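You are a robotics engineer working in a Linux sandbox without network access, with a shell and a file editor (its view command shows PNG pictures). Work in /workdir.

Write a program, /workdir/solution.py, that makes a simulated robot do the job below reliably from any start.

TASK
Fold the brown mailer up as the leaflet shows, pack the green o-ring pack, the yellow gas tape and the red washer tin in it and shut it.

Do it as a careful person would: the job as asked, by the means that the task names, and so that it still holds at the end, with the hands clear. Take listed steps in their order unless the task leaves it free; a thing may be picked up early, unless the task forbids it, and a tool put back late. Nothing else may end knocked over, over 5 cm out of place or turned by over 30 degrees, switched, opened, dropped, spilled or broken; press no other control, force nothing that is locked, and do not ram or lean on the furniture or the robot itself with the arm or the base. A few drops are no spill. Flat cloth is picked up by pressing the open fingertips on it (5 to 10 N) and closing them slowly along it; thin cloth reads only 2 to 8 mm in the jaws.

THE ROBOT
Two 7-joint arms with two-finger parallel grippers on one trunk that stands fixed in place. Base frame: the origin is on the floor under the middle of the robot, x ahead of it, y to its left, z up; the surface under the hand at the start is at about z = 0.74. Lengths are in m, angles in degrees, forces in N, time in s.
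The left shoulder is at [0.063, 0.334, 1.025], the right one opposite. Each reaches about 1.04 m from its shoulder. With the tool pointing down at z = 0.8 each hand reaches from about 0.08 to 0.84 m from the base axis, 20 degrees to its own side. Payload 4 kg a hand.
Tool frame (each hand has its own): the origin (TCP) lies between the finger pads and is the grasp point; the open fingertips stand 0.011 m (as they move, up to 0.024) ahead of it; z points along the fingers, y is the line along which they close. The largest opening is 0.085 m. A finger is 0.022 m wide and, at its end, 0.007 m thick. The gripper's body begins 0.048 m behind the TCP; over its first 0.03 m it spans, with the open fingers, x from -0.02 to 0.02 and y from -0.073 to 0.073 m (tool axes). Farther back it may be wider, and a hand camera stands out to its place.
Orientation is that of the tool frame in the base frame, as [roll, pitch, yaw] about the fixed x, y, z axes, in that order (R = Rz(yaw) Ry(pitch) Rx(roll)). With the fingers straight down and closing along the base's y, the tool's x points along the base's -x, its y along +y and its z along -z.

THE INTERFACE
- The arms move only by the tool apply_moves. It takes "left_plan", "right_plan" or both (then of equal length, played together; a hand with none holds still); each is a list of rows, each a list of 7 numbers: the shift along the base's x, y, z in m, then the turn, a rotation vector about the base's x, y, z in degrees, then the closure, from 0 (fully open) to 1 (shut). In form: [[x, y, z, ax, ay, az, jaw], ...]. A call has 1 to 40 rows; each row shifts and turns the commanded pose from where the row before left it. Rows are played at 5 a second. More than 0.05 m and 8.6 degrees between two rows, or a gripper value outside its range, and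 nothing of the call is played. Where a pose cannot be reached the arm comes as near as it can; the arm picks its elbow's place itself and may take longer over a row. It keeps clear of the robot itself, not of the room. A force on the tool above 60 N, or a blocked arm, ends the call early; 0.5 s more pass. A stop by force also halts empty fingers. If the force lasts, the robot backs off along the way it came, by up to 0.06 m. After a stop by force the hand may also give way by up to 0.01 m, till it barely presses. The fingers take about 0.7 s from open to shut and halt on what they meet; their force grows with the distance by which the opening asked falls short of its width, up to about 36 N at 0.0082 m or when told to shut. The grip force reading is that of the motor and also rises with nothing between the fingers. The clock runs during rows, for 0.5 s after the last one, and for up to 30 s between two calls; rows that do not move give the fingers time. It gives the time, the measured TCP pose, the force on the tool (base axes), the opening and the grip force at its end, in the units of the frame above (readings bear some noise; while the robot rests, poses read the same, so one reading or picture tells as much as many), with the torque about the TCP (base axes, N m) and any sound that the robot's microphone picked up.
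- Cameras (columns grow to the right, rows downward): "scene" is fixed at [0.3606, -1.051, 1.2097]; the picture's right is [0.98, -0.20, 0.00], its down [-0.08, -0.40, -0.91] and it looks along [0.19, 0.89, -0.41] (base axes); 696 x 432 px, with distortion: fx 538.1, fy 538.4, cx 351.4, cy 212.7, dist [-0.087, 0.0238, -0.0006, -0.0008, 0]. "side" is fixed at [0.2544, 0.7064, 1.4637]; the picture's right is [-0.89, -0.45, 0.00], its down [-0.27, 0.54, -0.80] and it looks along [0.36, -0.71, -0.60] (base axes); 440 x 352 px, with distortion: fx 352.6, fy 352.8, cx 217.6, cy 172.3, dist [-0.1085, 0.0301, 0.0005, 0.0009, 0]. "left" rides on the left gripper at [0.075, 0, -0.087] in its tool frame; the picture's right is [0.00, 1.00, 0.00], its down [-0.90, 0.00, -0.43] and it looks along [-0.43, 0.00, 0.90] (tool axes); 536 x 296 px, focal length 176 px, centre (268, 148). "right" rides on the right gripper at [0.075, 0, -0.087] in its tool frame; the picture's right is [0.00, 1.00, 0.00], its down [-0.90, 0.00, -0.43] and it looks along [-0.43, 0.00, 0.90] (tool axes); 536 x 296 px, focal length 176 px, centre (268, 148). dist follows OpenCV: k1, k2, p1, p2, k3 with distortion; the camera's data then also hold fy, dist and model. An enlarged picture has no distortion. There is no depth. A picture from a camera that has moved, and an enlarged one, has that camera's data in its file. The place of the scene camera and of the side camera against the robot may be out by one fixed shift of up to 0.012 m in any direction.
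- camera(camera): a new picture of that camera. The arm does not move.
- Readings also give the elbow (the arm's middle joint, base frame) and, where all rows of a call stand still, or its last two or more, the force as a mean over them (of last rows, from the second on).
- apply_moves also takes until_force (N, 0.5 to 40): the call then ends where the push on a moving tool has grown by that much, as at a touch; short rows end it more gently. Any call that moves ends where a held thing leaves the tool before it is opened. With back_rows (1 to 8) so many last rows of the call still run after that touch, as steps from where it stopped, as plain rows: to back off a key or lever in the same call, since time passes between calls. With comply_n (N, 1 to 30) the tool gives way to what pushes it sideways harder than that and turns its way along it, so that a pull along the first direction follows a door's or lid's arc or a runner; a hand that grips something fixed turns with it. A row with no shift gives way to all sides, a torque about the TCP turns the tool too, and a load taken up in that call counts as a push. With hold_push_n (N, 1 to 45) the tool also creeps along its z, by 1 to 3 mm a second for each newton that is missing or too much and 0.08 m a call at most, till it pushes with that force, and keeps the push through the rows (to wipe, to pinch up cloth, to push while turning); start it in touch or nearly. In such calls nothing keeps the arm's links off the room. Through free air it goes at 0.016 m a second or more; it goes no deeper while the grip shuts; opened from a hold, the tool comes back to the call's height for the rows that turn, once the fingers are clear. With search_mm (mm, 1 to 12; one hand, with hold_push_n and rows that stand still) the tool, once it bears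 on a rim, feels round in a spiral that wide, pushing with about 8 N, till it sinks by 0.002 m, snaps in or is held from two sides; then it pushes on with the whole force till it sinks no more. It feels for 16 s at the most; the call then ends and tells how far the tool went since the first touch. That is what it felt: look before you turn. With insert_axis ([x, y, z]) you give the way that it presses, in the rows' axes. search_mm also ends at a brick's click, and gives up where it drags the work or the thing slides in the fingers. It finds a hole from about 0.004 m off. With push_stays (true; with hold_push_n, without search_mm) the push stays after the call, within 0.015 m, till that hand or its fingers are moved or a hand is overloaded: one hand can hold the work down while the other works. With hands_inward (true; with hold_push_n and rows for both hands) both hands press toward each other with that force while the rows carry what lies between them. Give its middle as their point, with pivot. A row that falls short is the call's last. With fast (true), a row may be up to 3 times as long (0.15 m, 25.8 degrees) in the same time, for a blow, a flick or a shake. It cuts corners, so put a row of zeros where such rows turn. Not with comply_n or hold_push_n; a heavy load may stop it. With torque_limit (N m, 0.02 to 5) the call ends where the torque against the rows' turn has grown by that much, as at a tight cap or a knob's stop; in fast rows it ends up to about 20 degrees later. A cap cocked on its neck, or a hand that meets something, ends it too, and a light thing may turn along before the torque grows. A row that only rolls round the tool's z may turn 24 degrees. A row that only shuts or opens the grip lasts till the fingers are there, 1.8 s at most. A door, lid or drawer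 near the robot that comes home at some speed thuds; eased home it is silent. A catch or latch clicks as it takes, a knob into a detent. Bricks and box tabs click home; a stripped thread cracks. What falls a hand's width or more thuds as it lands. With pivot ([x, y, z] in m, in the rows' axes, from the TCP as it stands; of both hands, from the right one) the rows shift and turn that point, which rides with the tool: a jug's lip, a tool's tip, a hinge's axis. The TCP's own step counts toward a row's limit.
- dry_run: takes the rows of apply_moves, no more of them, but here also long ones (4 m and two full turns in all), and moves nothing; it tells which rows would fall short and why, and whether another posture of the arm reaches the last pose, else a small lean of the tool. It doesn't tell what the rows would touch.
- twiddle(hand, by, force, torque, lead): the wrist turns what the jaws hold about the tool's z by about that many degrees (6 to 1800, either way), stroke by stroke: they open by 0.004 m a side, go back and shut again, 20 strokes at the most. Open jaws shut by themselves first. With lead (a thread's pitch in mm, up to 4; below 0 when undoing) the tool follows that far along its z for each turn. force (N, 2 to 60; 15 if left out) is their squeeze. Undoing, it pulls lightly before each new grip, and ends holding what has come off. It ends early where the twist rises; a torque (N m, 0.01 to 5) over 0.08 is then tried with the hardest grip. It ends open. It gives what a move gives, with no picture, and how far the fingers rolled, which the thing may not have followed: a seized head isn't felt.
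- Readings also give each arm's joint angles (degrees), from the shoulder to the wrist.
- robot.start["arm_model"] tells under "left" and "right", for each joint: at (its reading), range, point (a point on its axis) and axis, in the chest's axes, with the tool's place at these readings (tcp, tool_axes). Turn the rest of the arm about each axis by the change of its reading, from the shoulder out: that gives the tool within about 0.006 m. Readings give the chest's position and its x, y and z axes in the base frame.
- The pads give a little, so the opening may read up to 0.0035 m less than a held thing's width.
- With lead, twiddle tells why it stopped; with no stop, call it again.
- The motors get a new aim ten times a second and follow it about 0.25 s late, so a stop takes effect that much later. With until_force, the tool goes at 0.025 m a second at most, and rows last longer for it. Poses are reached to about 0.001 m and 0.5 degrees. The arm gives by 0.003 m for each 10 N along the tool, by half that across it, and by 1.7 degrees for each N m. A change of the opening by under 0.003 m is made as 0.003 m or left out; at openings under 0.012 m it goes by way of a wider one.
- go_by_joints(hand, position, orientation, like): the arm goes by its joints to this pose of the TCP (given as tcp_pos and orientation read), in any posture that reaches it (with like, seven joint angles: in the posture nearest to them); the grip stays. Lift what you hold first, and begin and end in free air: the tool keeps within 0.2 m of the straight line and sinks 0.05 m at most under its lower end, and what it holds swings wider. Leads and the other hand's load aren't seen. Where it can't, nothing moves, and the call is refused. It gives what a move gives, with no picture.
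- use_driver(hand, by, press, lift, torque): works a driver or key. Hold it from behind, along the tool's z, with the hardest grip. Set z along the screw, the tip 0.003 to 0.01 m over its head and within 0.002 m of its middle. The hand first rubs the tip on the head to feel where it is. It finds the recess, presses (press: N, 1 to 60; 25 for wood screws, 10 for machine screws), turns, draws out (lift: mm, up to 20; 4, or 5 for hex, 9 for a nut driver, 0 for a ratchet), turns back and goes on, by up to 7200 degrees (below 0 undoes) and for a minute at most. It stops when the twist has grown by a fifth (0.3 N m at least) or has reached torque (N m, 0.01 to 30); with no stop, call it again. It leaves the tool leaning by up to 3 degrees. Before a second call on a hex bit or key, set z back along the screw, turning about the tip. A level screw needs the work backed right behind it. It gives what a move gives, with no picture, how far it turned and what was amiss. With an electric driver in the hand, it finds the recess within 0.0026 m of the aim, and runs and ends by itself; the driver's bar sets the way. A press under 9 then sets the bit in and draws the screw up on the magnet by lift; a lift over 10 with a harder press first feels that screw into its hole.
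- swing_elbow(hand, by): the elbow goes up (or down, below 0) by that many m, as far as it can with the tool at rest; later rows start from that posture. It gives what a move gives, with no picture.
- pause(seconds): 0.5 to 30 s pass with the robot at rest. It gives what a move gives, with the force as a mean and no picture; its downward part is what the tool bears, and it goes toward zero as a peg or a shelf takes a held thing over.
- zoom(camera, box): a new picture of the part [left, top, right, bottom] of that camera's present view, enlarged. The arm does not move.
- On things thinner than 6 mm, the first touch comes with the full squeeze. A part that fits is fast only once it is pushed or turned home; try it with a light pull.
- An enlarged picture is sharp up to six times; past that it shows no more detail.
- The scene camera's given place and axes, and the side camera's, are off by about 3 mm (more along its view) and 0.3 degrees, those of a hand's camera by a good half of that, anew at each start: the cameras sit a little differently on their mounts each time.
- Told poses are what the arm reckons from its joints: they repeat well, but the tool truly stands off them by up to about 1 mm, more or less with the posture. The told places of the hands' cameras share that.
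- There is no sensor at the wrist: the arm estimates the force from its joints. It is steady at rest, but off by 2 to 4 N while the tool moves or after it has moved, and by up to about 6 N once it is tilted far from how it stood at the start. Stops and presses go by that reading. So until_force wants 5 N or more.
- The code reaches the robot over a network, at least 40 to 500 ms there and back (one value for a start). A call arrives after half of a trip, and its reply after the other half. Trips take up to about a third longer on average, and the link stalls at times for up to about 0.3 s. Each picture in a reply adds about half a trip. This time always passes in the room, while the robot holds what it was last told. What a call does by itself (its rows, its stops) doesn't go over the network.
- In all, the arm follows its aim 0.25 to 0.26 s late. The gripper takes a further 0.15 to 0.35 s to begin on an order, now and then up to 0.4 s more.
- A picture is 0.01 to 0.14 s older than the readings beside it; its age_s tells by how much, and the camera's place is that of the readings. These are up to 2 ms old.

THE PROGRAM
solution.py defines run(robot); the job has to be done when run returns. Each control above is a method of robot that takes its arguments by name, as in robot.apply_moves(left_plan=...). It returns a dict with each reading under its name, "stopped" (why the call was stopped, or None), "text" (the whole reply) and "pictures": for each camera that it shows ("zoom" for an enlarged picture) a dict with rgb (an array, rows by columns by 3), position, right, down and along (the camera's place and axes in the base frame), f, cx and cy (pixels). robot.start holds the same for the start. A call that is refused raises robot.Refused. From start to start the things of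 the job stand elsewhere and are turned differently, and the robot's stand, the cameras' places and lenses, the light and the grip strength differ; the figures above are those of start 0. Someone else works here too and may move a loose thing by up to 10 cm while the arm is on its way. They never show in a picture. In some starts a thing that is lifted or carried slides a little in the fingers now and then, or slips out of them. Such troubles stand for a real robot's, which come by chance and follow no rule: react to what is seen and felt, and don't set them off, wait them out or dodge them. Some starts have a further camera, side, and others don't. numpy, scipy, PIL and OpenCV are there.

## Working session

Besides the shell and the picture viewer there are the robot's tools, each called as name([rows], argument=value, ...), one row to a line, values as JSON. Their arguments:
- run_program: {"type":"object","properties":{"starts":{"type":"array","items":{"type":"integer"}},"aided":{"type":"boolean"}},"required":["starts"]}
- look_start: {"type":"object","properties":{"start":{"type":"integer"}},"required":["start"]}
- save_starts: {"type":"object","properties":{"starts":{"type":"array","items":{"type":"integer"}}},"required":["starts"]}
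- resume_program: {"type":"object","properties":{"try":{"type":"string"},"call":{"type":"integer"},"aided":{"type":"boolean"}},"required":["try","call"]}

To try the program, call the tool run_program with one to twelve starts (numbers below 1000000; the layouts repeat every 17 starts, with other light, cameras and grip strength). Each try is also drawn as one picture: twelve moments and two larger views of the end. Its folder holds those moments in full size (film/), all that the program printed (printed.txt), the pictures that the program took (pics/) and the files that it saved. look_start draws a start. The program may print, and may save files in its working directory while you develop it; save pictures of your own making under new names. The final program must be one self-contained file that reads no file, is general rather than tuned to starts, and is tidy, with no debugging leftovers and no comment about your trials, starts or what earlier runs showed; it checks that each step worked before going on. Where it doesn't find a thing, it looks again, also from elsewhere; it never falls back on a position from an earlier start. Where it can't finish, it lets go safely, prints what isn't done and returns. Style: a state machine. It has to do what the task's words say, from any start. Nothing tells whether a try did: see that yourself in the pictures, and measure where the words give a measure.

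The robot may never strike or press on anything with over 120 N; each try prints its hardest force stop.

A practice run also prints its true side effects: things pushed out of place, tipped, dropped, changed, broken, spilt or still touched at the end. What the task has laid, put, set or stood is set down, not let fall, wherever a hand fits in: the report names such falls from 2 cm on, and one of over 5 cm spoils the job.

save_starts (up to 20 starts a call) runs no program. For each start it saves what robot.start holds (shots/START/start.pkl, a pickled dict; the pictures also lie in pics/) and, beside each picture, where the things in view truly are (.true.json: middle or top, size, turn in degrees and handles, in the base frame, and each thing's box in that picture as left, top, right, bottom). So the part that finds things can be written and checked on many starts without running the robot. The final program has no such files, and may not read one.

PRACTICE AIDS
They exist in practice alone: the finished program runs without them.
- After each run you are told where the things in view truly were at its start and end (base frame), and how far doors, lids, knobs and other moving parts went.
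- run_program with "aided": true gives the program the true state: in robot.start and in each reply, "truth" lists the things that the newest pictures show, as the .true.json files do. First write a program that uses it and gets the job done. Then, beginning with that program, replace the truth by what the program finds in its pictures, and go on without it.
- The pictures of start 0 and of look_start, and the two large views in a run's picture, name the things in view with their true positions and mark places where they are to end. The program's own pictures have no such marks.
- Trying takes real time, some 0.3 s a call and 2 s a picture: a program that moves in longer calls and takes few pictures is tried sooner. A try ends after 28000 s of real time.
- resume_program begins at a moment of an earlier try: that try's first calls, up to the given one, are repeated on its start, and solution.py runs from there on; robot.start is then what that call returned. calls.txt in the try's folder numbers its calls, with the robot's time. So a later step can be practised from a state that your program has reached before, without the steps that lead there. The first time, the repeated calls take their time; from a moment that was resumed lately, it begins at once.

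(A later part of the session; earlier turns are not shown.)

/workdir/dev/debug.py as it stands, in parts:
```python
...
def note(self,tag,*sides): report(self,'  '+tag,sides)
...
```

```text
truly, parts that move: brown mailer right wall top turns from 90 (shut) to 0 (open) degrees: 0 at the start, 0 to 99.3 on the way, 91.4 at the end; brown mailer right inner wall turns from 90 (shut) to 0 (open) degrees: 0 at the start, 0 to 106.5 on the way, 88 at the end; brown mailer right outer wall turns from 90 (shut) to 0 (open) degrees: -0 at the start, -0 to 90.4 on the way, 89.6 at the end; brown mailer right front ear turns from 90 (shut) to 0 (open) degrees: -0 at the start, -60.2 to 164.3 on the way, 89.5 at the end; brown mailer right back ear turns from 90 (shut) to 0 (open) degrees: 0 at the start, -59.1 to 167.5 on the way, 89.5 at the end; brown mailer left lid wing turns from 90 (shut) to 0 (open) degrees: 0 at the start, 0 to 172 on the way, 103.2 at the end; brown mailer front wall turns from 90 (shut) to 0 (open) degrees: 0 at the start, 0 to 152.3 on the way, 89.3 at the end; brown mailer right lid wing turns from 90 (shut) to 0 (open) degrees: 0 at the start, 0 to 172 on the way, 100.6 at the end
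The mailer is folded, packed and shut.

start 4011: the program ran to its end; ended at 1536 s after 593 calls; force stops 0; side effects: none; picture: runs/076_start4011/film.png
truly, at the start (base frame, m): brown mailer middle [0.532, -0.113, 0.741], turned -53.0 degrees; green o-ring pack middle [0.797, -0.276, 0.748], turned 49.0 degrees; brown mailer inside top [0.535, -0.11, 0.743], turned -53.0 degrees; yellow gas tape middle [0.504, -0.343, 0.748], turned -51.0 degrees; red washer tin middle [0.693, 0.203, 0.748], turned -44.0 degrees; brown mailer left back ear middle [0.533, 0.04, 0.741], turned to 0.0 degrees (shut 90.0, open 0.0); brown mailer left lid wing middle [0.613, 0.089, 0.741], turned to 0.0 degrees (shut 90.0, open 0.0); brown mailer left inner wall middle [0.407, 0.054, 0.741], turned to 0.0 degrees (shut 90.0, open 0.0); brown mailer left wall top middle [0.43, 0.024, 0.741], turned to 0.0 degrees (shut 90.0, open 0.0); brown mailer left outer wall middle [0.452, -0.006, 0.741], turned to -0.0 degrees (shut 90.0, open 0.0); brown mailer right front ear middle [0.531, -0.265, 0.741], turned to -0.0 degrees (shut 90.0, open 0.0); brown mailer lid middle [0.68, -0.001, 0.741], turned to -0.0 degrees (shut 90.0, open 0.0); brown mailer back wall middle [0.607, -0.056, 0.741], turned to -0.0 degrees (shut 90.0, open 0.0); brown mailer tuck flap middle [0.751, 0.052, 0.741], turned to -0.0 degrees (shut 90.0, open 0.0); brown mailer right wall top middle [0.635, -0.249, 0.741], turned to 0.0 degrees (shut 90.0, open 0.0); brown mailer right inner wall middle [0.657, -0.279, 0.741], turned to 0.0 degrees (shut 90.0, open 0.0)
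truly, at the end (base frame, m): brown mailer middle [0.559, -0.002, 0.741], turned -88.0 degrees; green o-ring pack middle [0.537, -0.001, 0.751], turned 91.0 degrees; brown mailer inside top [0.563, -0.002, 0.743], turned -88.0 degrees; yellow gas tape middle [0.588, -0.045, 0.751], turned -42.0 degrees; red washer tin middle [0.583, 0.023, 0.751], turned -22.0 degrees; brown mailer left wall top middle [0.556, 0.093, 0.811], turned to 89.9 degrees (shut 90.0, open 0.0); brown mailer right wall top middle [0.562, -0.097, 0.811], turned to 89.9 degrees (shut 90.0, open 0.0); brown mailer right front ear middle [0.529, -0.098, 0.775], turned to 89.5 degrees (shut 90.0, open 0.0); brown mailer left front ear middle [0.523, 0.092, 0.775], turned to 89.5 degrees (shut 90.0, open 0.0); brown mailer left outer wall middle [0.556, 0.096, 0.776], turned to 89.6 degrees (shut 90.0, open 0.0); brown mailer right outer wall middle [0.562, -0.101, 0.776], turned to 89.6 degrees (shut 90.0, open 0.0); brown mailer left inner wall middle [0.556, 0.089, 0.777], turned to 89.5 degrees (shut 90.0, open 0.0); brown mailer right inner wall middle [0.562, -0.093, 0.777], turned to 89.5 degrees (shut 90.0, open 0.0); brown mailer right lid wing middle [0.563, -0.084, 0.783], turned to 100.5 degrees (shut 90.0, open 0.0); brown mailer left lid wing middle [0.558, 0.079, 0.783], turned to 103.2 degrees (shut 90.0, open 0.0); brown mailer left back ear middle [0.588, 0.094, 0.774], turned to 89.5 degrees (shut 90.0, open 0.0)
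truly, parts that move: brown mailer left back ear turns from 90 (shut) to 0 (open) degrees: 0 at the start, -60.3 to 163.1 on the way, 89.5 at the end; brown mailer left lid wing turns from 90 (shut) to 0 (open) degrees: 0 at the start, 0 to 172 on the way, 103.2 at the end; brown mailer left inner wall turns from 90 (shut) to 0 (open) degrees: 0 at the start, -1.2 to 98.6 on the way, 89.5 at the end; brown mailer left wall top turns from 90 (shut) to 0 (open) degrees: 0 at the start, 0 to 98.4 on the way, 89.9 at the end; brown mailer left outer wall turns from 90 (shut) to 0 (open) degrees: -0 at the start, -0 to 90.4 on the way, 89.6 at the end; brown mailer right front ear turns from 90 (shut) to 0 (open) degrees: -0 at the start, -62.2 to 167.6 on the way, 89.5 at the end; brown mailer lid turns from 90 (shut) to 0 (open) degrees: -0 at the start, -1.4 to 91.2 on the way, 91.1 at the end; brown mailer back wall turns from 90 (shut) to 0 (open) degrees: -0 at the start, -0 to 157.6 on the way, 91.1 at the end
Setback in pack: stopped in row 13 (left hand): the held thing left the tool; the commanded pose is now the measured one
The mailer is folded, packed and shut.

start 4012: the program ran to its end; ended at 1510 s after 566 calls; force stops 0; side effects: none; picture: runs/076_start4012/film.png
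truly, at the start (base frame, m): brown mailer middle [0.611, -0.229, 0.741], turned -64.0 degrees; green o-ring pack middle [0.522, -0.52, 0.748], turned 10.0 degrees; brown mailer inside top [0.615, -0.227, 0.743], turned -64.0 degrees; yellow gas tape middle [0.477, -0.43, 0.748], turned -72.0 degrees; red washer tin middle [0.615, 0.069, 0.748], turned -59.0 degrees; brown mailer right front ear middle [0.582, -0.379, 0.741], turned to -0.0 degrees (shut 90.0, open 0.0); brown mailer right inner wall middle [0.702, -0.416, 0.741], turned to 0.0 degrees (shut 90.0, open 0.0); brown mailer right wall top middle [0.686, -0.383, 0.741], turned to 0.0 degrees (shut 90.0, open 0.0); brown mailer right outer wall middle [0.669, -0.349, 0.741], turned to -0.0 degrees (shut 90.0, open 0.0); brown mailer left inner wall middle [0.52, -0.042, 0.741], turned to 0.0 degrees (shut 90.0, open 0.0); brown mailer front wall middle [0.527, -0.27, 0.741], turned to 0.0 degrees (shut 90.0, open 0.0); brown mailer left wall top middle [0.536, -0.076, 0.741], turned to 0.0 degrees (shut 90.0, open 0.0); brown mailer left front ear middle [0.475, -0.16, 0.741], turned to -0.0 degrees (shut 90.0, open 0.0); brown mailer left outer wall middle [0.553, -0.11, 0.741], turned to -0.0 degrees (shut 90.0, open 0.0); brown mailer right back ear middle [0.747, -0.298, 0.741], turned to 0.0 degrees (shut 90.0, open 0.0); brown mailer left back ear middle [0.641, -0.08, 0.741], turned to 0.0 degrees (shut 90.0, open 0.0)
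truly, at the end (base frame, m): brown mailer middle [0.546, 0.003, 0.741], turned -86.0 degrees; green o-ring pack middle [0.523, -0.002, 0.751], turned 96.0 degrees; brown mailer inside top [0.55, 0.004, 0.743], turned -86.0 degrees; yellow gas tape middle [0.577, -0.041, 0.751], turned -64.0 degrees; red washer tin middle [0.568, 0.027, 0.751], turned -41.0 degrees; brown mailer left wall top middle [0.539, 0.098, 0.81], turned to 90.8 degrees (shut 90.0, open 0.0); brown mailer right wall top middle [0.553, -0.092, 0.81], turned to 92.4 degrees (shut 90.0, open 0.0); brown mailer left front ear middle [0.506, 0.096, 0.775], turned to 89.5 degrees (shut 90.0, open 0.0); brown mailer left outer wall middle [0.539, 0.102, 0.776], turned to 89.6 degrees (shut 90.0, open 0.0); brown mailer right front ear middle [0.52, -0.094, 0.775], turned to 89.5 degrees (shut 90.0, open 0.0); brown mailer left inner wall middle [0.539, 0.094, 0.776], turned to 88.6 degrees (shut 90.0, open 0.0); brown mailer left lid wing middle [0.541, 0.084, 0.783], turned to 103.2 degrees (shut 90.0, open 0.0); brown mailer right outer wall middle [0.553, -0.095, 0.776], turned to 89.6 degrees (shut 90.0, open 0.0); brown mailer right inner wall middle [0.553, -0.088, 0.776], turned to 87.0 degrees (shut 90.0, open 0.0); brown mailer left back ear middle [0.571, 0.101, 0.774], turned to 89.5 degrees (shut 90.0, open 0.0); brown mailer right lid wing middle [0.553, -0.079, 0.783], turned to 100.8 degrees (shut 90.0, open 0.0)
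truly, parts that move: brown mailer right front ear turns from 90 (shut) to 0 (open) degrees: -0 at the start, -62.6 to 169.5 on the way, 89.5 at the end; brown mailer right inner wall turns from 90 (shut) to 0 (open) degrees: 0 at the start, 0 to 106.5 on the way, 87 at the end; brown mailer right wall top turns from 90 (shut) to 0 (open) degrees: 0 at the start, 0 to 96.1 on the way, 92.4 at the end; brown mailer right outer wall turns from 90 (shut) to 0 (open) degrees: -0 at the start, -0 to 90.4 on the way, 89.6 at the end; brown mailer left inner wall turns from 90 (shut) to 0 (open) degrees: 0 at the start, -0.3 to 97.3 on the way, 88.6 at the end; brown mailer front wall turns from 90 (shut) to 0 (open) degrees: 0 at the start, 0 to 157.9 on the way, 89.2 at the end; brown mailer left wall top turns from 90 (shut) to 0 (open) degrees: 0 at the start, 0 to 99.7 on the way, 90.8 at the end; brown mailer left front ear turns from 90 (shut) to 0 (open) degrees: -0 at the start, -61.4 to 172 on the way, 89.5 at the end
Setback in make_room: stopped in row 4 (left hand): the held thing left the tool; the commanded pose is now the measured one
Setback in pack: stopped in row 7 (right hand): the held thing left the tool; the commanded pose is now the measured one
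The mailer is folded, packed and shut.

start 4013: the program ran to its end; ended at 1805 s after 569 calls; force stops 0; side effects: none; picture: runs/076_start4013/film.png
truly, at the start (base frame, m): brown mailer middle [0.564, -0.061, 0.741], turned -89.0 degrees; green o-ring pack middle [0.703, -0.289, 0.748], turned 65.0 degrees; brown mailer inside top [0.568, -0.061, 0.743], turned -89.0 degrees; yellow gas tape middle [0.573, -0.407, 0.748], turned -91.0 degrees; red washer tin middle [0.624, 0.303, 0.748], turned 99.0 degrees; brown mailer left front ear middle [0.469, 0.058, 0.741], turned to -0.0 degrees (shut 90.0, open 0.0); brown mailer right inner wall middle [0.568, -0.269, 0.741], turned to 0.0 degrees (shut 90.0, open 0.0); brown mailer left outer wall middle [0.561, 0.072, 0.741], turned to -0.0 degrees (shut 90.0, open 0.0); brown mailer left wall top middle [0.56, 0.11, 0.741], turned to 0.0 degrees (shut 90.0, open 0.0); brown mailer left inner wall middle [0.559, 0.147, 0.741], turned to 0.0 degrees (shut 90.0, open 0.0); brown mailer right wall top middle [0.568, -0.232, 0.741], turned to 0.0 degrees (shut 90.0, open 0.0); brown mailer front wall middle [0.47, -0.063, 0.741], turned to 0.0 degrees (shut 90.0, open 0.0); brown mailer right outer wall middle [0.567, -0.194, 0.741], turned to -0.0 degrees (shut 90.0, open 0.0); brown mailer right front ear middle [0.474, -0.184, 0.741], turned to -0.0 degrees (shut 90.0, open 0.0); brown mailer left back ear middle [0.653, 0.062, 0.741], turned to 0.0 degrees (shut 90.0, open 0.0); brown mailer right back ear middle [0.659, -0.18, 0.741], turned to 0.0 degrees (shut 90.0, open 0.0)
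truly, at the end (base frame, m): brown mailer middle [0.558, -0.005, 0.741], turned -86.0 degrees; green o-ring pack middle [0.538, 0.0, 0.751], turned 94.0 degrees; brown mailer inside top [0.562, -0.005, 0.743], turned -86.0 degrees; yellow gas tape middle [0.59, -0.047, 0.751], turned -91.0 degrees; red washer tin middle [0.583, 0.023, 0.751], turned 105.0 degrees; brown mailer right wall top middle [0.564, -0.1, 0.81], turned to 92.4 degrees (shut 90.0, open 0.0); brown mailer left wall top middle [0.552, 0.09, 0.811], turned to 90.1 degrees (shut 90.0, open 0.0); brown mailer right front ear middle [0.532, -0.102, 0.775], turned to 89.5 degrees (shut 90.0, open 0.0); brown mailer left front ear middle [0.519, 0.088, 0.775], turned to 89.5 degrees (shut 90.0, open 0.0); brown mailer right outer wall middle [0.565, -0.103, 0.776], turned to 89.6 degrees (shut 90.0, open 0.0); brown mailer left outer wall middle [0.552, 0.093, 0.776], turned to 89.6 degrees (shut 90.0, open 0.0); brown mailer right inner wall middle [0.564, -0.096, 0.776], turned to 87.0 degrees (shut 90.0, open 0.0); brown mailer right lid wing middle [0.565, -0.087, 0.783], turned to 101.2 degrees (shut 90.0, open 0.0); brown mailer left inner wall middle [0.552, 0.086, 0.777], turned to 89.3 degrees (shut 90.0, open 0.0); brown mailer left lid wing middle [0.554, 0.076, 0.783], turned to 103.2 degrees (shut 90.0, open 0.0); brown mailer left back ear middle [0.584, 0.092, 0.774], turned to 89.5 degrees (shut 90.0, open 0.0)
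truly, parts that move: brown mailer left front ear turns from 90 (shut) to 0 (open) degrees: -0 at the start, -36.6 to 172 on the way, 89.5 at the end; brown mailer right inner wall turns from 90 (shut) to 0 (open) degrees: 0 at the start, 0 to 102.8 on the way, 87 at the end; brown mailer left outer wall turns from 90 (shut) to 0 (open) degrees: -0 at the start, -0 to 90.4 on the way, 89.6 at the end; brown mailer left wall top turns from 90 (shut) to 0 (open) degrees: 0 at the start, -0.3 to 98.1 on the way, 90.1 at the end; brown mailer left inner wall turns from 90 (shut) to 0 (open) degrees: 0 at the start, -1.2 to 106.3 on the way, 89.3 at the end; brown mailer right wall top turns from 90 (shut) to 0 (open) degrees: 0 at the start, 0 to 97.8 on the way, 92.4 at the end; brown mailer front wall turns from 90 (shut) to 0 (open) degrees: 0 at the start, -0.7 to 150.9 on the way, 89.2 at the end; brown mailer right outer wall turns from 90 (shut) to 0 (open) degrees: -0 at the start, -0.1 to 90.5 on the way, 89.6 at the end
The mailer is folded, packed and shut.

start 4014: the program ran to its end; ended at 1534 s after 561 calls; force stops 0; side effects: none; picture: runs/076_start4014/film.png
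truly, at the start (base frame, m): brown mailer middle [0.605, -0.011, 0.741], turned -111.0 degrees; green o-ring pack middle [0.77, -0.272, 0.748], turned 40.0 degrees; brown mailer inside top [0.609, -0.012, 0.743], turned -111.0 degrees; yellow gas tape middle [0.552, -0.306, 0.748], turned 136.0 degrees; red washer tin middle [0.735, 0.322, 0.748], turned -119.0 degrees; brown mailer left front ear middle [0.563, 0.135, 0.741], turned to -0.0 degrees (shut 90.0, open 0.0); brown mailer left wall top middle [0.667, 0.148, 0.741], turned to 0.0 degrees (shut 90.0, open 0.0); brown mailer left outer wall middle [0.653, 0.113, 0.741], turned to -0.0 degrees (shut 90.0, open 0.0); brown mailer left inner wall middle [0.68, 0.183, 0.741], turned to 0.0 degrees (shut 90.0, open 0.0); brown mailer front wall middle [0.518, 0.023, 0.741], turned to 0.0 degrees (shut 90.0, open 0.0); brown mailer right inner wall middle [0.53, -0.205, 0.741], turned to 0.0 degrees (shut 90.0, open 0.0); brown mailer right wall top middle [0.544, -0.17, 0.741], turned to 0.0 degrees (shut 90.0, open 0.0); brown mailer right outer wall middle [0.557, -0.135, 0.741], turned to -0.0 degrees (shut 90.0, open 0.0); brown mailer right front ear middle [0.475, -0.091, 0.741], turned to -0.0 degrees (shut 90.0, open 0.0); brown mailer left back ear middle [0.735, 0.069, 0.741], turned to 0.0 degrees (shut 90.0, open 0.0); brown mailer right back ear middle [0.647, -0.157, 0.741], turned to 0.0 degrees (shut 90.0, open 0.0)
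truly, at the end (base frame, m): brown mailer middle [0.562, 0.0, 0.741], turned -87.0 degrees; green o-ring pack middle [0.54, -0.001, 0.751], turned 94.0 degrees; brown mailer inside top [0.566, 0.0, 0.743], turned -87.0 degrees; yellow gas tape middle [0.592, -0.045, 0.751], turned 139.0 degrees; red washer tin middle [0.587, 0.025, 0.751], turned -116.0 degrees; brown mailer left wall top middle [0.557, 0.095, 0.81], turned to 91.0 degrees (shut 90.0, open 0.0); brown mailer right wall top middle [0.567, -0.095, 0.81], turned to 91.5 degrees (shut 90.0, open 0.0); brown mailer left front ear middle [0.524, 0.093, 0.775], turned to 89.5 degrees (shut 90.0, open 0.0); brown mailer right front ear middle [0.535, -0.097, 0.775], turned to 89.5 degrees (shut 90.0, open 0.0); brown mailer left outer wall middle [0.557, 0.099, 0.776], turned to 89.6 degrees (shut 90.0, open 0.0); brown mailer right outer wall middle [0.568, -0.098, 0.776], turned to 89.6 degrees (shut 90.0, open 0.0); brown mailer left inner wall middle [0.557, 0.091, 0.776], turned to 88.4 degrees (shut 90.0, open 0.0); brown mailer left lid wing middle [0.559, 0.081, 0.783], turned to 103.2 degrees (shut 90.0, open 0.0); brown mailer right inner wall middle [0.567, -0.091, 0.776], turned to 87.9 degrees (shut 90.0, open 0.0); brown mailer right lid wing middle [0.568, -0.081, 0.783], turned to 102.5 degrees (shut 90.0, open 0.0); brown mailer left back ear middle [0.589, 0.097, 0.774], turned to 89.5 degrees (shut 90.0, open 0.0)
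truly, parts that move: brown mailer left front ear turns from 90 (shut) to 0 (open) degrees: -0 at the start, -42.3 to 167.2 on the way, 89.5 at the end; brown mailer left wall top turns from 90 (shut) to 0 (open) degrees: 0 at the start, -0.5 to 98.1 on the way, 91 at the end; brown mailer left outer wall turns from 90 (shut) to 0 (open) degrees: -0 at the start, -0 to 90.4 on the way, 89.6 at the end; brown mailer left inner wall turns from 90 (shut) to 0 (open) degrees: 0 at the start, -1.4 to 105.8 on the way, 88.4 at the end; brown mailer front wall turns from 90 (shut) to 0 (open) degrees: 0 at the start, 0 to 152.4 on the way, 89.2 at the end; brown mailer right inner wall turns from 90 (shut) to 0 (open) degrees: 0 at the start, 0 to 107.3 on the way, 87.9 at the end; brown mailer right wall top turns from 90 (shut) to 0 (open) degrees: 0 at the start, 0 to 97.7 on the way, 91.5 at the end; brown mailer right outer wall turns from 90 (shut) to 0 (open) degrees: -0 at the start, -0 to 90.4 on the way, 89.6 at the end
The mailer is folded, packed and shut.

start 4015: the program ran to its end; ended at 1747 s after 572 calls; force stops 0; side effects: none; picture: runs/076_start4015/film.png
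truly, at the start (base frame, m): brown mailer middle [0.595, 0.028, 0.741], turned -122.0 degrees; green o-ring pack middle [0.65, -0.289, 0.748], turned 113.0 degrees; brown mailer inside top [0.598, 0.026, 0.743], turned -122.0 degrees; yellow gas tape middle [0.555, -0.258, 0.748], turned -120.0 degrees; red washer tin middle [0.517, 0.404, 0.748], turned -42.0 degrees; brown mailer front wall middle [0.516, 0.078, 0.741], turned to 0.0 degrees (shut 90.0, open 0.0); brown mailer left front ear middle [0.581, 0.18, 0.741], turned to -0.0 degrees (shut 90.0, open 0.0); brown mailer right front ear middle [0.452, -0.026, 0.741], turned to -0.0 degrees (shut 90.0, open 0.0); brown mailer right inner wall middle [0.484, -0.148, 0.741], turned to 0.0 degrees (shut 90.0, open 0.0); brown mailer right wall top middle [0.504, -0.117, 0.741], turned to 0.0 degrees (shut 90.0, open 0.0); brown mailer right outer wall middle [0.524, -0.085, 0.741], turned to -0.0 degrees (shut 90.0, open 0.0); brown mailer left outer wall middle [0.665, 0.141, 0.741], turned to -0.0 degrees (shut 90.0, open 0.0); brown mailer left wall top middle [0.685, 0.173, 0.741], turned to 0.0 degrees (shut 90.0, open 0.0); brown mailer right back ear middle [0.608, -0.124, 0.741], turned to 0.0 degrees (shut 90.0, open 0.0); brown mailer left inner wall middle [0.705, 0.204, 0.741], turned to 0.0 degrees (shut 90.0, open 0.0); brown mailer back wall middle [0.674, -0.022, 0.741], turned to -0.0 degrees (shut 90.0, open 0.0)
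truly, at the end (base frame, m): brown mailer middle [0.558, 0.005, 0.741], turned -88.0 degrees; green o-ring pack middle [0.535, 0.003, 0.751], turned 93.0 degrees; brown mailer inside top [0.562, 0.005, 0.743], turned -88.0 degrees; yellow gas tape middle [0.585, -0.044, 0.751], turned -124.0 degrees; red washer tin middle [0.585, 0.025, 0.751], turned -40.0 degrees; brown mailer left wall top middle [0.556, 0.1, 0.81], turned to 90.6 degrees (shut 90.0, open 0.0); brown mailer right wall top middle [0.561, -0.09, 0.81], turned to 90.8 degrees (shut 90.0, open 0.0); brown mailer left front ear middle [0.523, 0.099, 0.775], turned to 89.5 degrees (shut 90.0, open 0.0); brown mailer right front ear middle [0.528, -0.091, 0.775], turned to 89.5 degrees (shut 90.0, open 0.0); brown mailer left outer wall middle [0.556, 0.103, 0.776], turned to 89.6 degrees (shut 90.0, open 0.0); brown mailer left inner wall middle [0.556, 0.096, 0.776], turned to 88.8 degrees (shut 90.0, open 0.0); brown mailer left lid wing middle [0.557, 0.086, 0.783], turned to 103.2 degrees (shut 90.0, open 0.0); brown mailer right outer wall middle [0.561, -0.094, 0.776], turned to 89.6 degrees (shut 90.0, open 0.0); brown mailer right inner wall middle [0.561, -0.087, 0.776], turned to 88.6 degrees (shut 90.0, open 0.0); brown mailer right lid wing middle [0.562, -0.078, 0.783], turned to 100.6 degrees (shut 90.0, open 0.0); brown mailer left back ear middle [0.588, 0.101, 0.774], turned to 89.5 degrees (shut 90.0, open 0.0)
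truly, parts that move: brown mailer front wall turns from 90 (shut) to 0 (open) degrees: 0 at the start, 0 to 153 on the way, 89.2 at the end; brown mailer left front ear turns from 90 (shut) to 0 (open) degrees: -0 at the start, -44.8 to 170.6 on the way, 89.5 at the end; brown mailer right front ear turns from 90 (shut) to 0 (open) degrees: -0 at the start, -59.6 to 166.8 on the way, 89.5 at the end; brown mailer right inner wall turns from 90 (shut) to 0 (open) degrees: 0 at the start, -0.1 to 108.7 on the way, 88.6 at the end; brown mailer right wall top turns from 90 (shut) to 0 (open) degrees: 0 at the start, 0 to 96.9 on the way, 90.8 at the end; brown mailer right outer wall turns from 90 (shut) to 0 (open) degrees: -0 at the start, -0 to 90.4 on the way, 89.6 at the end; brown mailer left outer wall turns from 90 (shut) to 0 (open) degrees: -0 at the start, -0 to 90.4 on the way, 89.6 at the end; brown mailer left wall top turns from 90 (shut) to 0 (open) degrees: 0 at the start, -0.1 to 98.5 on the way, 90.6 at the end
The mailer is folded, packed and shut.

start 4016: the program ran to its end; ended at 1445 s after 514 calls; force stops 0; side effects: none; picture: runs/076_start4016/film.png
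truly, at the start (base frame, m): brown mailer middle [0.557, -0.058, 0.741], turned -98.0 degrees; green o-ring pack middle [0.724, -0.319, 0.748], turned -162.0 degrees; brown mailer inside top [0.561, -0.059, 0.743], turned -98.0 degrees; yellow gas tape middle [0.584, -0.442, 0.748], turned 42.0 degrees; red washer tin middle [0.679, 0.296, 0.748], turned 62.0 degrees; brown mailer left inner wall middle [0.585, 0.148, 0.741], turned to 0.0 degrees (shut 90.0, open 0.0); brown mailer left wall top middle [0.58, 0.111, 0.741], turned to 0.0 degrees (shut 90.0, open 0.0); brown mailer left front ear middle [0.482, 0.074, 0.741], turned to -0.0 degrees (shut 90.0, open 0.0); brown mailer left outer wall middle [0.575, 0.073, 0.741], turned to -0.0 degrees (shut 90.0, open 0.0); brown mailer right inner wall middle [0.529, -0.264, 0.741], turned to 0.0 degrees (shut 90.0, open 0.0); brown mailer left back ear middle [0.665, 0.049, 0.741], turned to 0.0 degrees (shut 90.0, open 0.0); brown mailer right wall top middle [0.534, -0.228, 0.741], turned to 0.0 degrees (shut 90.0, open 0.0); brown mailer right front ear middle [0.449, -0.166, 0.741], turned to -0.0 degrees (shut 90.0, open 0.0); brown mailer right outer wall middle [0.539, -0.19, 0.741], turned to -0.0 degrees (shut 90.0, open 0.0); brown mailer front wall middle [0.465, -0.046, 0.741], turned to 0.0 degrees (shut 90.0, open 0.0); brown mailer right back ear middle [0.632, -0.191, 0.741], turned to 0.0 degrees (shut 90.0, open 0.0)
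truly, at the end (base frame, m): brown mailer middle [0.561, 0.002, 0.741], turned -88.0 degrees; green o-ring pack middle [0.54, 0.0, 0.751], turned -87.0 degrees; brown mailer inside top [0.565, 0.002, 0.743], turned -88.0 degrees; yellow gas tape middle [0.591, -0.045, 0.751], turned 47.0 degrees; red washer tin middle [0.586, 0.024, 0.751], turned 62.0 degrees; brown mailer left wall top middle [0.558, 0.097, 0.81], turned to 91.5 degrees (shut 90.0, open 0.0); brown mailer right wall top middle [0.565, -0.093, 0.81], turned to 90.9 degrees (shut 90.0, open 0.0); brown mailer left front ear middle [0.525, 0.096, 0.775], turned to 89.5 degrees (shut 90.0, open 0.0); brown mailer right front ear middle [0.532, -0.094, 0.775], turned to 89.5 degrees (shut 90.0, open 0.0); brown mailer left outer wall middle [0.558, 0.101, 0.776], turned to 89.6 degrees (shut 90.0, open 0.0); brown mailer left inner wall middle [0.558, 0.093, 0.776], turned to 87.9 degrees (shut 90.0, open 0.0); brown mailer right outer wall middle [0.565, -0.096, 0.776], turned to 89.6 degrees (shut 90.0, open 0.0); brown mailer left lid wing middle [0.559, 0.083, 0.783], turned to 103.2 degrees (shut 90.0, open 0.0); brown mailer right inner wall middle [0.565, -0.089, 0.776], turned to 88.5 degrees (shut 90.0, open 0.0); brown mailer right lid wing middle [0.565, -0.08, 0.783], turned to 100.2 degrees (shut 90.0, open 0.0); brown mailer left back ear middle [0.59, 0.098, 0.774], turned to 89.5 degrees (shut 90.0, open 0.0)
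truly, parts that move: brown mailer left inner wall turns from 90 (shut) to 0 (open) degrees: 0 at the start, -1.3 to 106.3 on the way, 87.9 at the end; brown mailer left wall top turns from 90 (shut) to 0 (open) degrees: 0 at the start, 0 to 98.2 on the way, 91.5 at the end; brown mailer left front ear turns from 90 (shut) to 0 (open) degrees: -0 at the start, -36.2 to 167.5 on the way, 89.5 at the end; brown mailer left outer wall turns from 90 (shut) to 0 (open) degrees: -0 at the start, -0 to 90.4 on the way, 89.6 at the end; brown mailer right inner wall turns from 90 (shut) to 0 (open) degrees: 0 at the start, 0 to 105 on the way, 88.5 at the end; brown mailer left back ear turns from 90 (shut) to 0 (open) degrees: 0 at the start, -37.2 to 167.1 on the way, 89.5 at the end; brown mailer right wall top turns from 90 (shut) to 0 (open) degrees: 0 at the start, 0 to 98.5 on the way, 90.9 at the end; brown mailer right front ear turns from 90 (shut) to 0 (open) degrees: -0 at the start, -59.4 to 165.1 on the way, 89.5 at the end
The mailer is folded, packed and shut.

start 4017: the program ran to its end; ended at 1640 s after 556 calls; force stops 0; side effects: none; picture: runs/076_start4017/film.png
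truly, at the start (base frame, m): brown mailer middle [0.553, -0.094, 0.741], turned -57.0 degrees; green o-ring pack middle [0.472, -0.456, 0.748], turned 171.0 degrees; brown mailer inside top [0.556, -0.092, 0.743], turned -57.0 degrees; yellow gas tape middle [0.377, -0.252, 0.748], turned -60.0 degrees; red washer tin middle [0.418, 0.199, 0.748], turned 6.0 degrees; brown mailer left back ear middle [0.564, 0.058, 0.741], turned to 0.0 degrees (shut 90.0, open 0.0); brown mailer left wall top middle [0.46, 0.049, 0.741], turned to 0.0 degrees (shut 90.0, open 0.0); brown mailer left outer wall middle [0.48, 0.017, 0.741], turned to -0.0 degrees (shut 90.0, open 0.0); brown mailer left inner wall middle [0.439, 0.08, 0.741], turned to 0.0 degrees (shut 90.0, open 0.0); brown mailer left lid wing middle [0.647, 0.101, 0.741], turned to 0.0 degrees (shut 90.0, open 0.0); brown mailer back wall middle [0.631, -0.043, 0.741], turned to -0.0 degrees (shut 90.0, open 0.0); brown mailer left front ear middle [0.409, -0.043, 0.741], turned to -0.0 degrees (shut 90.0, open 0.0); brown mailer lid middle [0.708, 0.007, 0.741], turned to -0.0 degrees (shut 90.0, open 0.0); brown mailer right front ear middle [0.542, -0.246, 0.741], turned to -0.0 degrees (shut 90.0, open 0.0); brown mailer right inner wall middle [0.666, -0.269, 0.741], turned to 0.0 degrees (shut 90.0, open 0.0); brown mailer front wall middle [0.475, -0.145, 0.741], turned to 0.0 degrees (shut 90.0, open 0.0)
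truly, at the end (base frame, m): brown mailer middle [0.556, -0.002, 0.741], turned -86.0 degrees; green o-ring pack middle [0.535, -0.003, 0.751], turned 94.0 degrees; brown mailer inside top [0.56, -0.002, 0.743], turned -86.0 degrees; yellow gas tape middle [0.587, -0.046, 0.751], turned -59.0 degrees; red washer tin middle [0.582, 0.024, 0.751], turned 10.0 degrees; brown mailer left wall top middle [0.55, 0.093, 0.811], turned to 90.1 degrees (shut 90.0, open 0.0); brown mailer right wall top middle [0.562, -0.097, 0.81], turned to 93.1 degrees (shut 90.0, open 0.0); brown mailer right front ear middle [0.529, -0.099, 0.775], turned to 89.5 degrees (shut 90.0, open 0.0); brown mailer left front ear middle [0.517, 0.091, 0.775], turned to 89.5 degrees (shut 90.0, open 0.0); brown mailer left outer wall middle [0.55, 0.096, 0.776], turned to 89.6 degrees (shut 90.0, open 0.0); brown mailer right outer wall middle [0.562, -0.1, 0.776], turned to 89.6 degrees (shut 90.0, open 0.0); brown mailer left inner wall middle [0.551, 0.089, 0.777], turned to 89.3 degrees (shut 90.0, open 0.0); brown mailer right inner wall middle [0.562, -0.093, 0.776], turned to 86.3 degrees (shut 90.0, open 0.0); brown mailer right lid wing middle [0.562, -0.084, 0.783], turned to 100.6 degrees (shut 90.0, open 0.0); brown mailer left lid wing middle [0.552, 0.079, 0.783], turned to 103.2 degrees (shut 90.0, open 0.0); brown mailer left back ear middle [0.582, 0.095, 0.774], turned to 89.5 degrees (shut 90.0, open 0.0)
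truly, parts that move: brown mailer left back ear turns from 90 (shut) to 0 (open) degrees: 0 at the start, -60.5 to 163.4 on the way, 89.5 at the end; brown mailer left wall top turns from 90 (shut) to 0 (open) degrees: 0 at the start, -0.1 to 98.6 on the way, 90.1 at the end; brown mailer left outer wall turns from 90 (shut) to 0 (open) degrees: -0 at the start, -0 to 90.4 on the way, 89.6 at the end; brown mailer left inner wall turns from 90 (shut) to 0 (open) degrees: 0 at the start, -0.5 to 107.4 on the way, 89.3 at the end; brown mailer left lid wing turns from 90 (shut) to 0 (open) degrees: 0 at the start, 0 to 172 on the way, 103.2 at the end; brown mailer back wall turns from 90 (shut) to 0 (open) degrees: -0 at the start, -0 to 157.5 on the way, 91.1 at the end; brown mailer left front ear turns from 90 (shut) to 0 (open) degrees: -0 at the start, -58.3 to 172 on the way, 89.5 at the end; brown mailer lid turns from 90 (shut) to 0 (open) degrees: -0 at the start, -0.8 to 91.2 on the way, 91.2 at the end
The mailer is folded, packed and shut.
```

```bash
cd /workdir; cmp solution.py dev/final_e.py && echo "solution.py = final_e"; grep -c "note(\|truth\|open(\|pickle" solution.py
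grep -H "Setback\|Stopped" runs/07[56]_*/printed.txt | cut -c1-120; grep -l "folded, packed and shut" runs/07[56]_*/printed.txt | wc -l
python3 - <<'E'
import glob
from PIL import Image, ImageDraw
ds=sorted(glob.glob('/workdir/runs/07[56]_*')); S=Image.new('RGB',(5*280,4*155))
for k,d in enumerate(ds):
    im=Image.open(sorted(glob.glob(d+'/pics/*_zoom.png'))[-1]).convert('RGB').resize((280,155))
    ImageDraw.Draw(im).text((3,3),d[-4:],fill='yellow'); S.paste(im,(k%5*280,k//5*155))
S.save('/workdir/dev/ends_final.png')
E
```

```text
solution.py = final_e
0
runs/075_start4002/printed.txt:Setback in pack: stopped in row 7 (right hand): the held thing left the tool; the command
runs/075_start4005/printed.txt:Setback in roll_sides: the edge of the card is not to be felt
runs/076_start4011/printed.txt:Setback in pack: stopped in row 13 (left hand): the held thing left the tool; the command
runs/076_start4012/printed.txt:Setback in make_room: stopped in row 4 (left hand): the held thing left the tool; the com
runs/076_start4012/printed.txt:Setback in pack: stopped in row 7 (right hand): the held thing left the tool; the command
17
```

View /workdir/dev/ends_final.png

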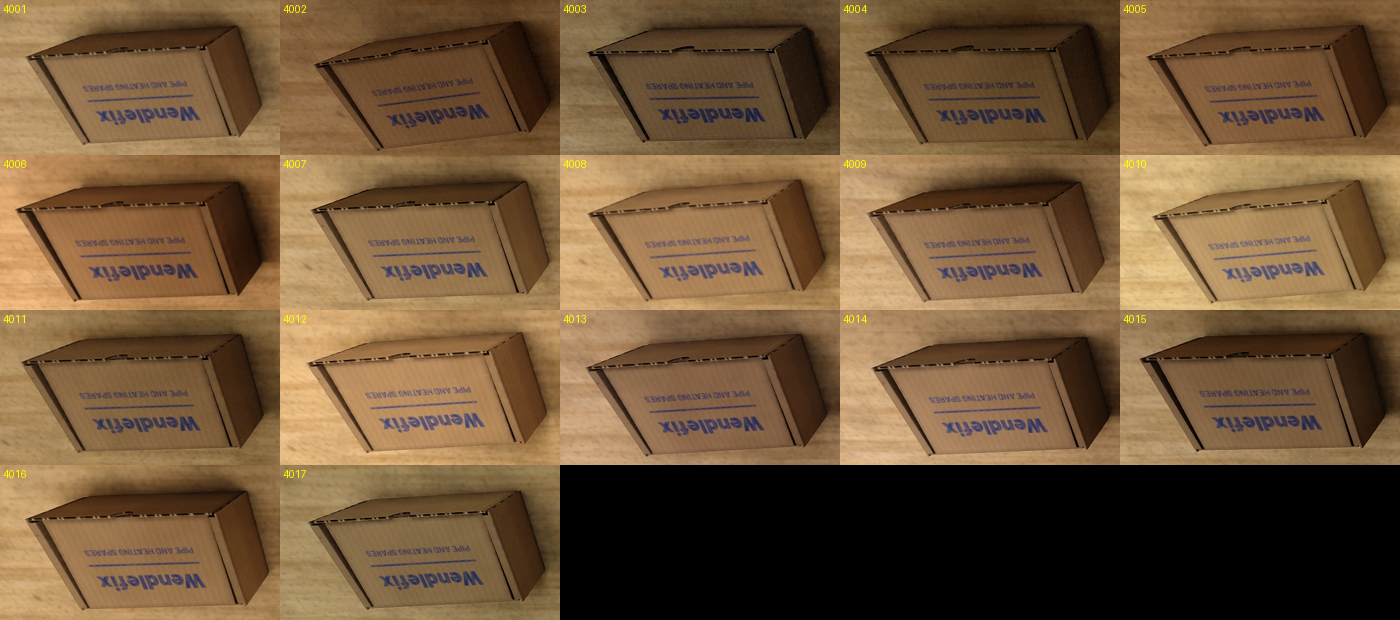

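```bash
cd /workdir && cmp solution.py dev/final_e.py && echo "identical to tested build" && python3 -m py_compile solution.py && echo "compiles" && wc -l solution.py && echo "--- file access / aids / leftovers:" && grep -nE "open\(|np\.load|pickle|imread|imwrite|truth|TODO|DEBUG|debug" solution.py; echo "--- imports:"; grep -nE "^(import|from) " solution.py
```

```text
identical to tested build
compiles
1868 solution.py
--- file access / aids / leftovers:
--- imports:
8:import re
9:from collections import Counter, namedtuple
11:import cv2
12:import numpy as np
13:from scipy.spatial.transform import Rotation
```

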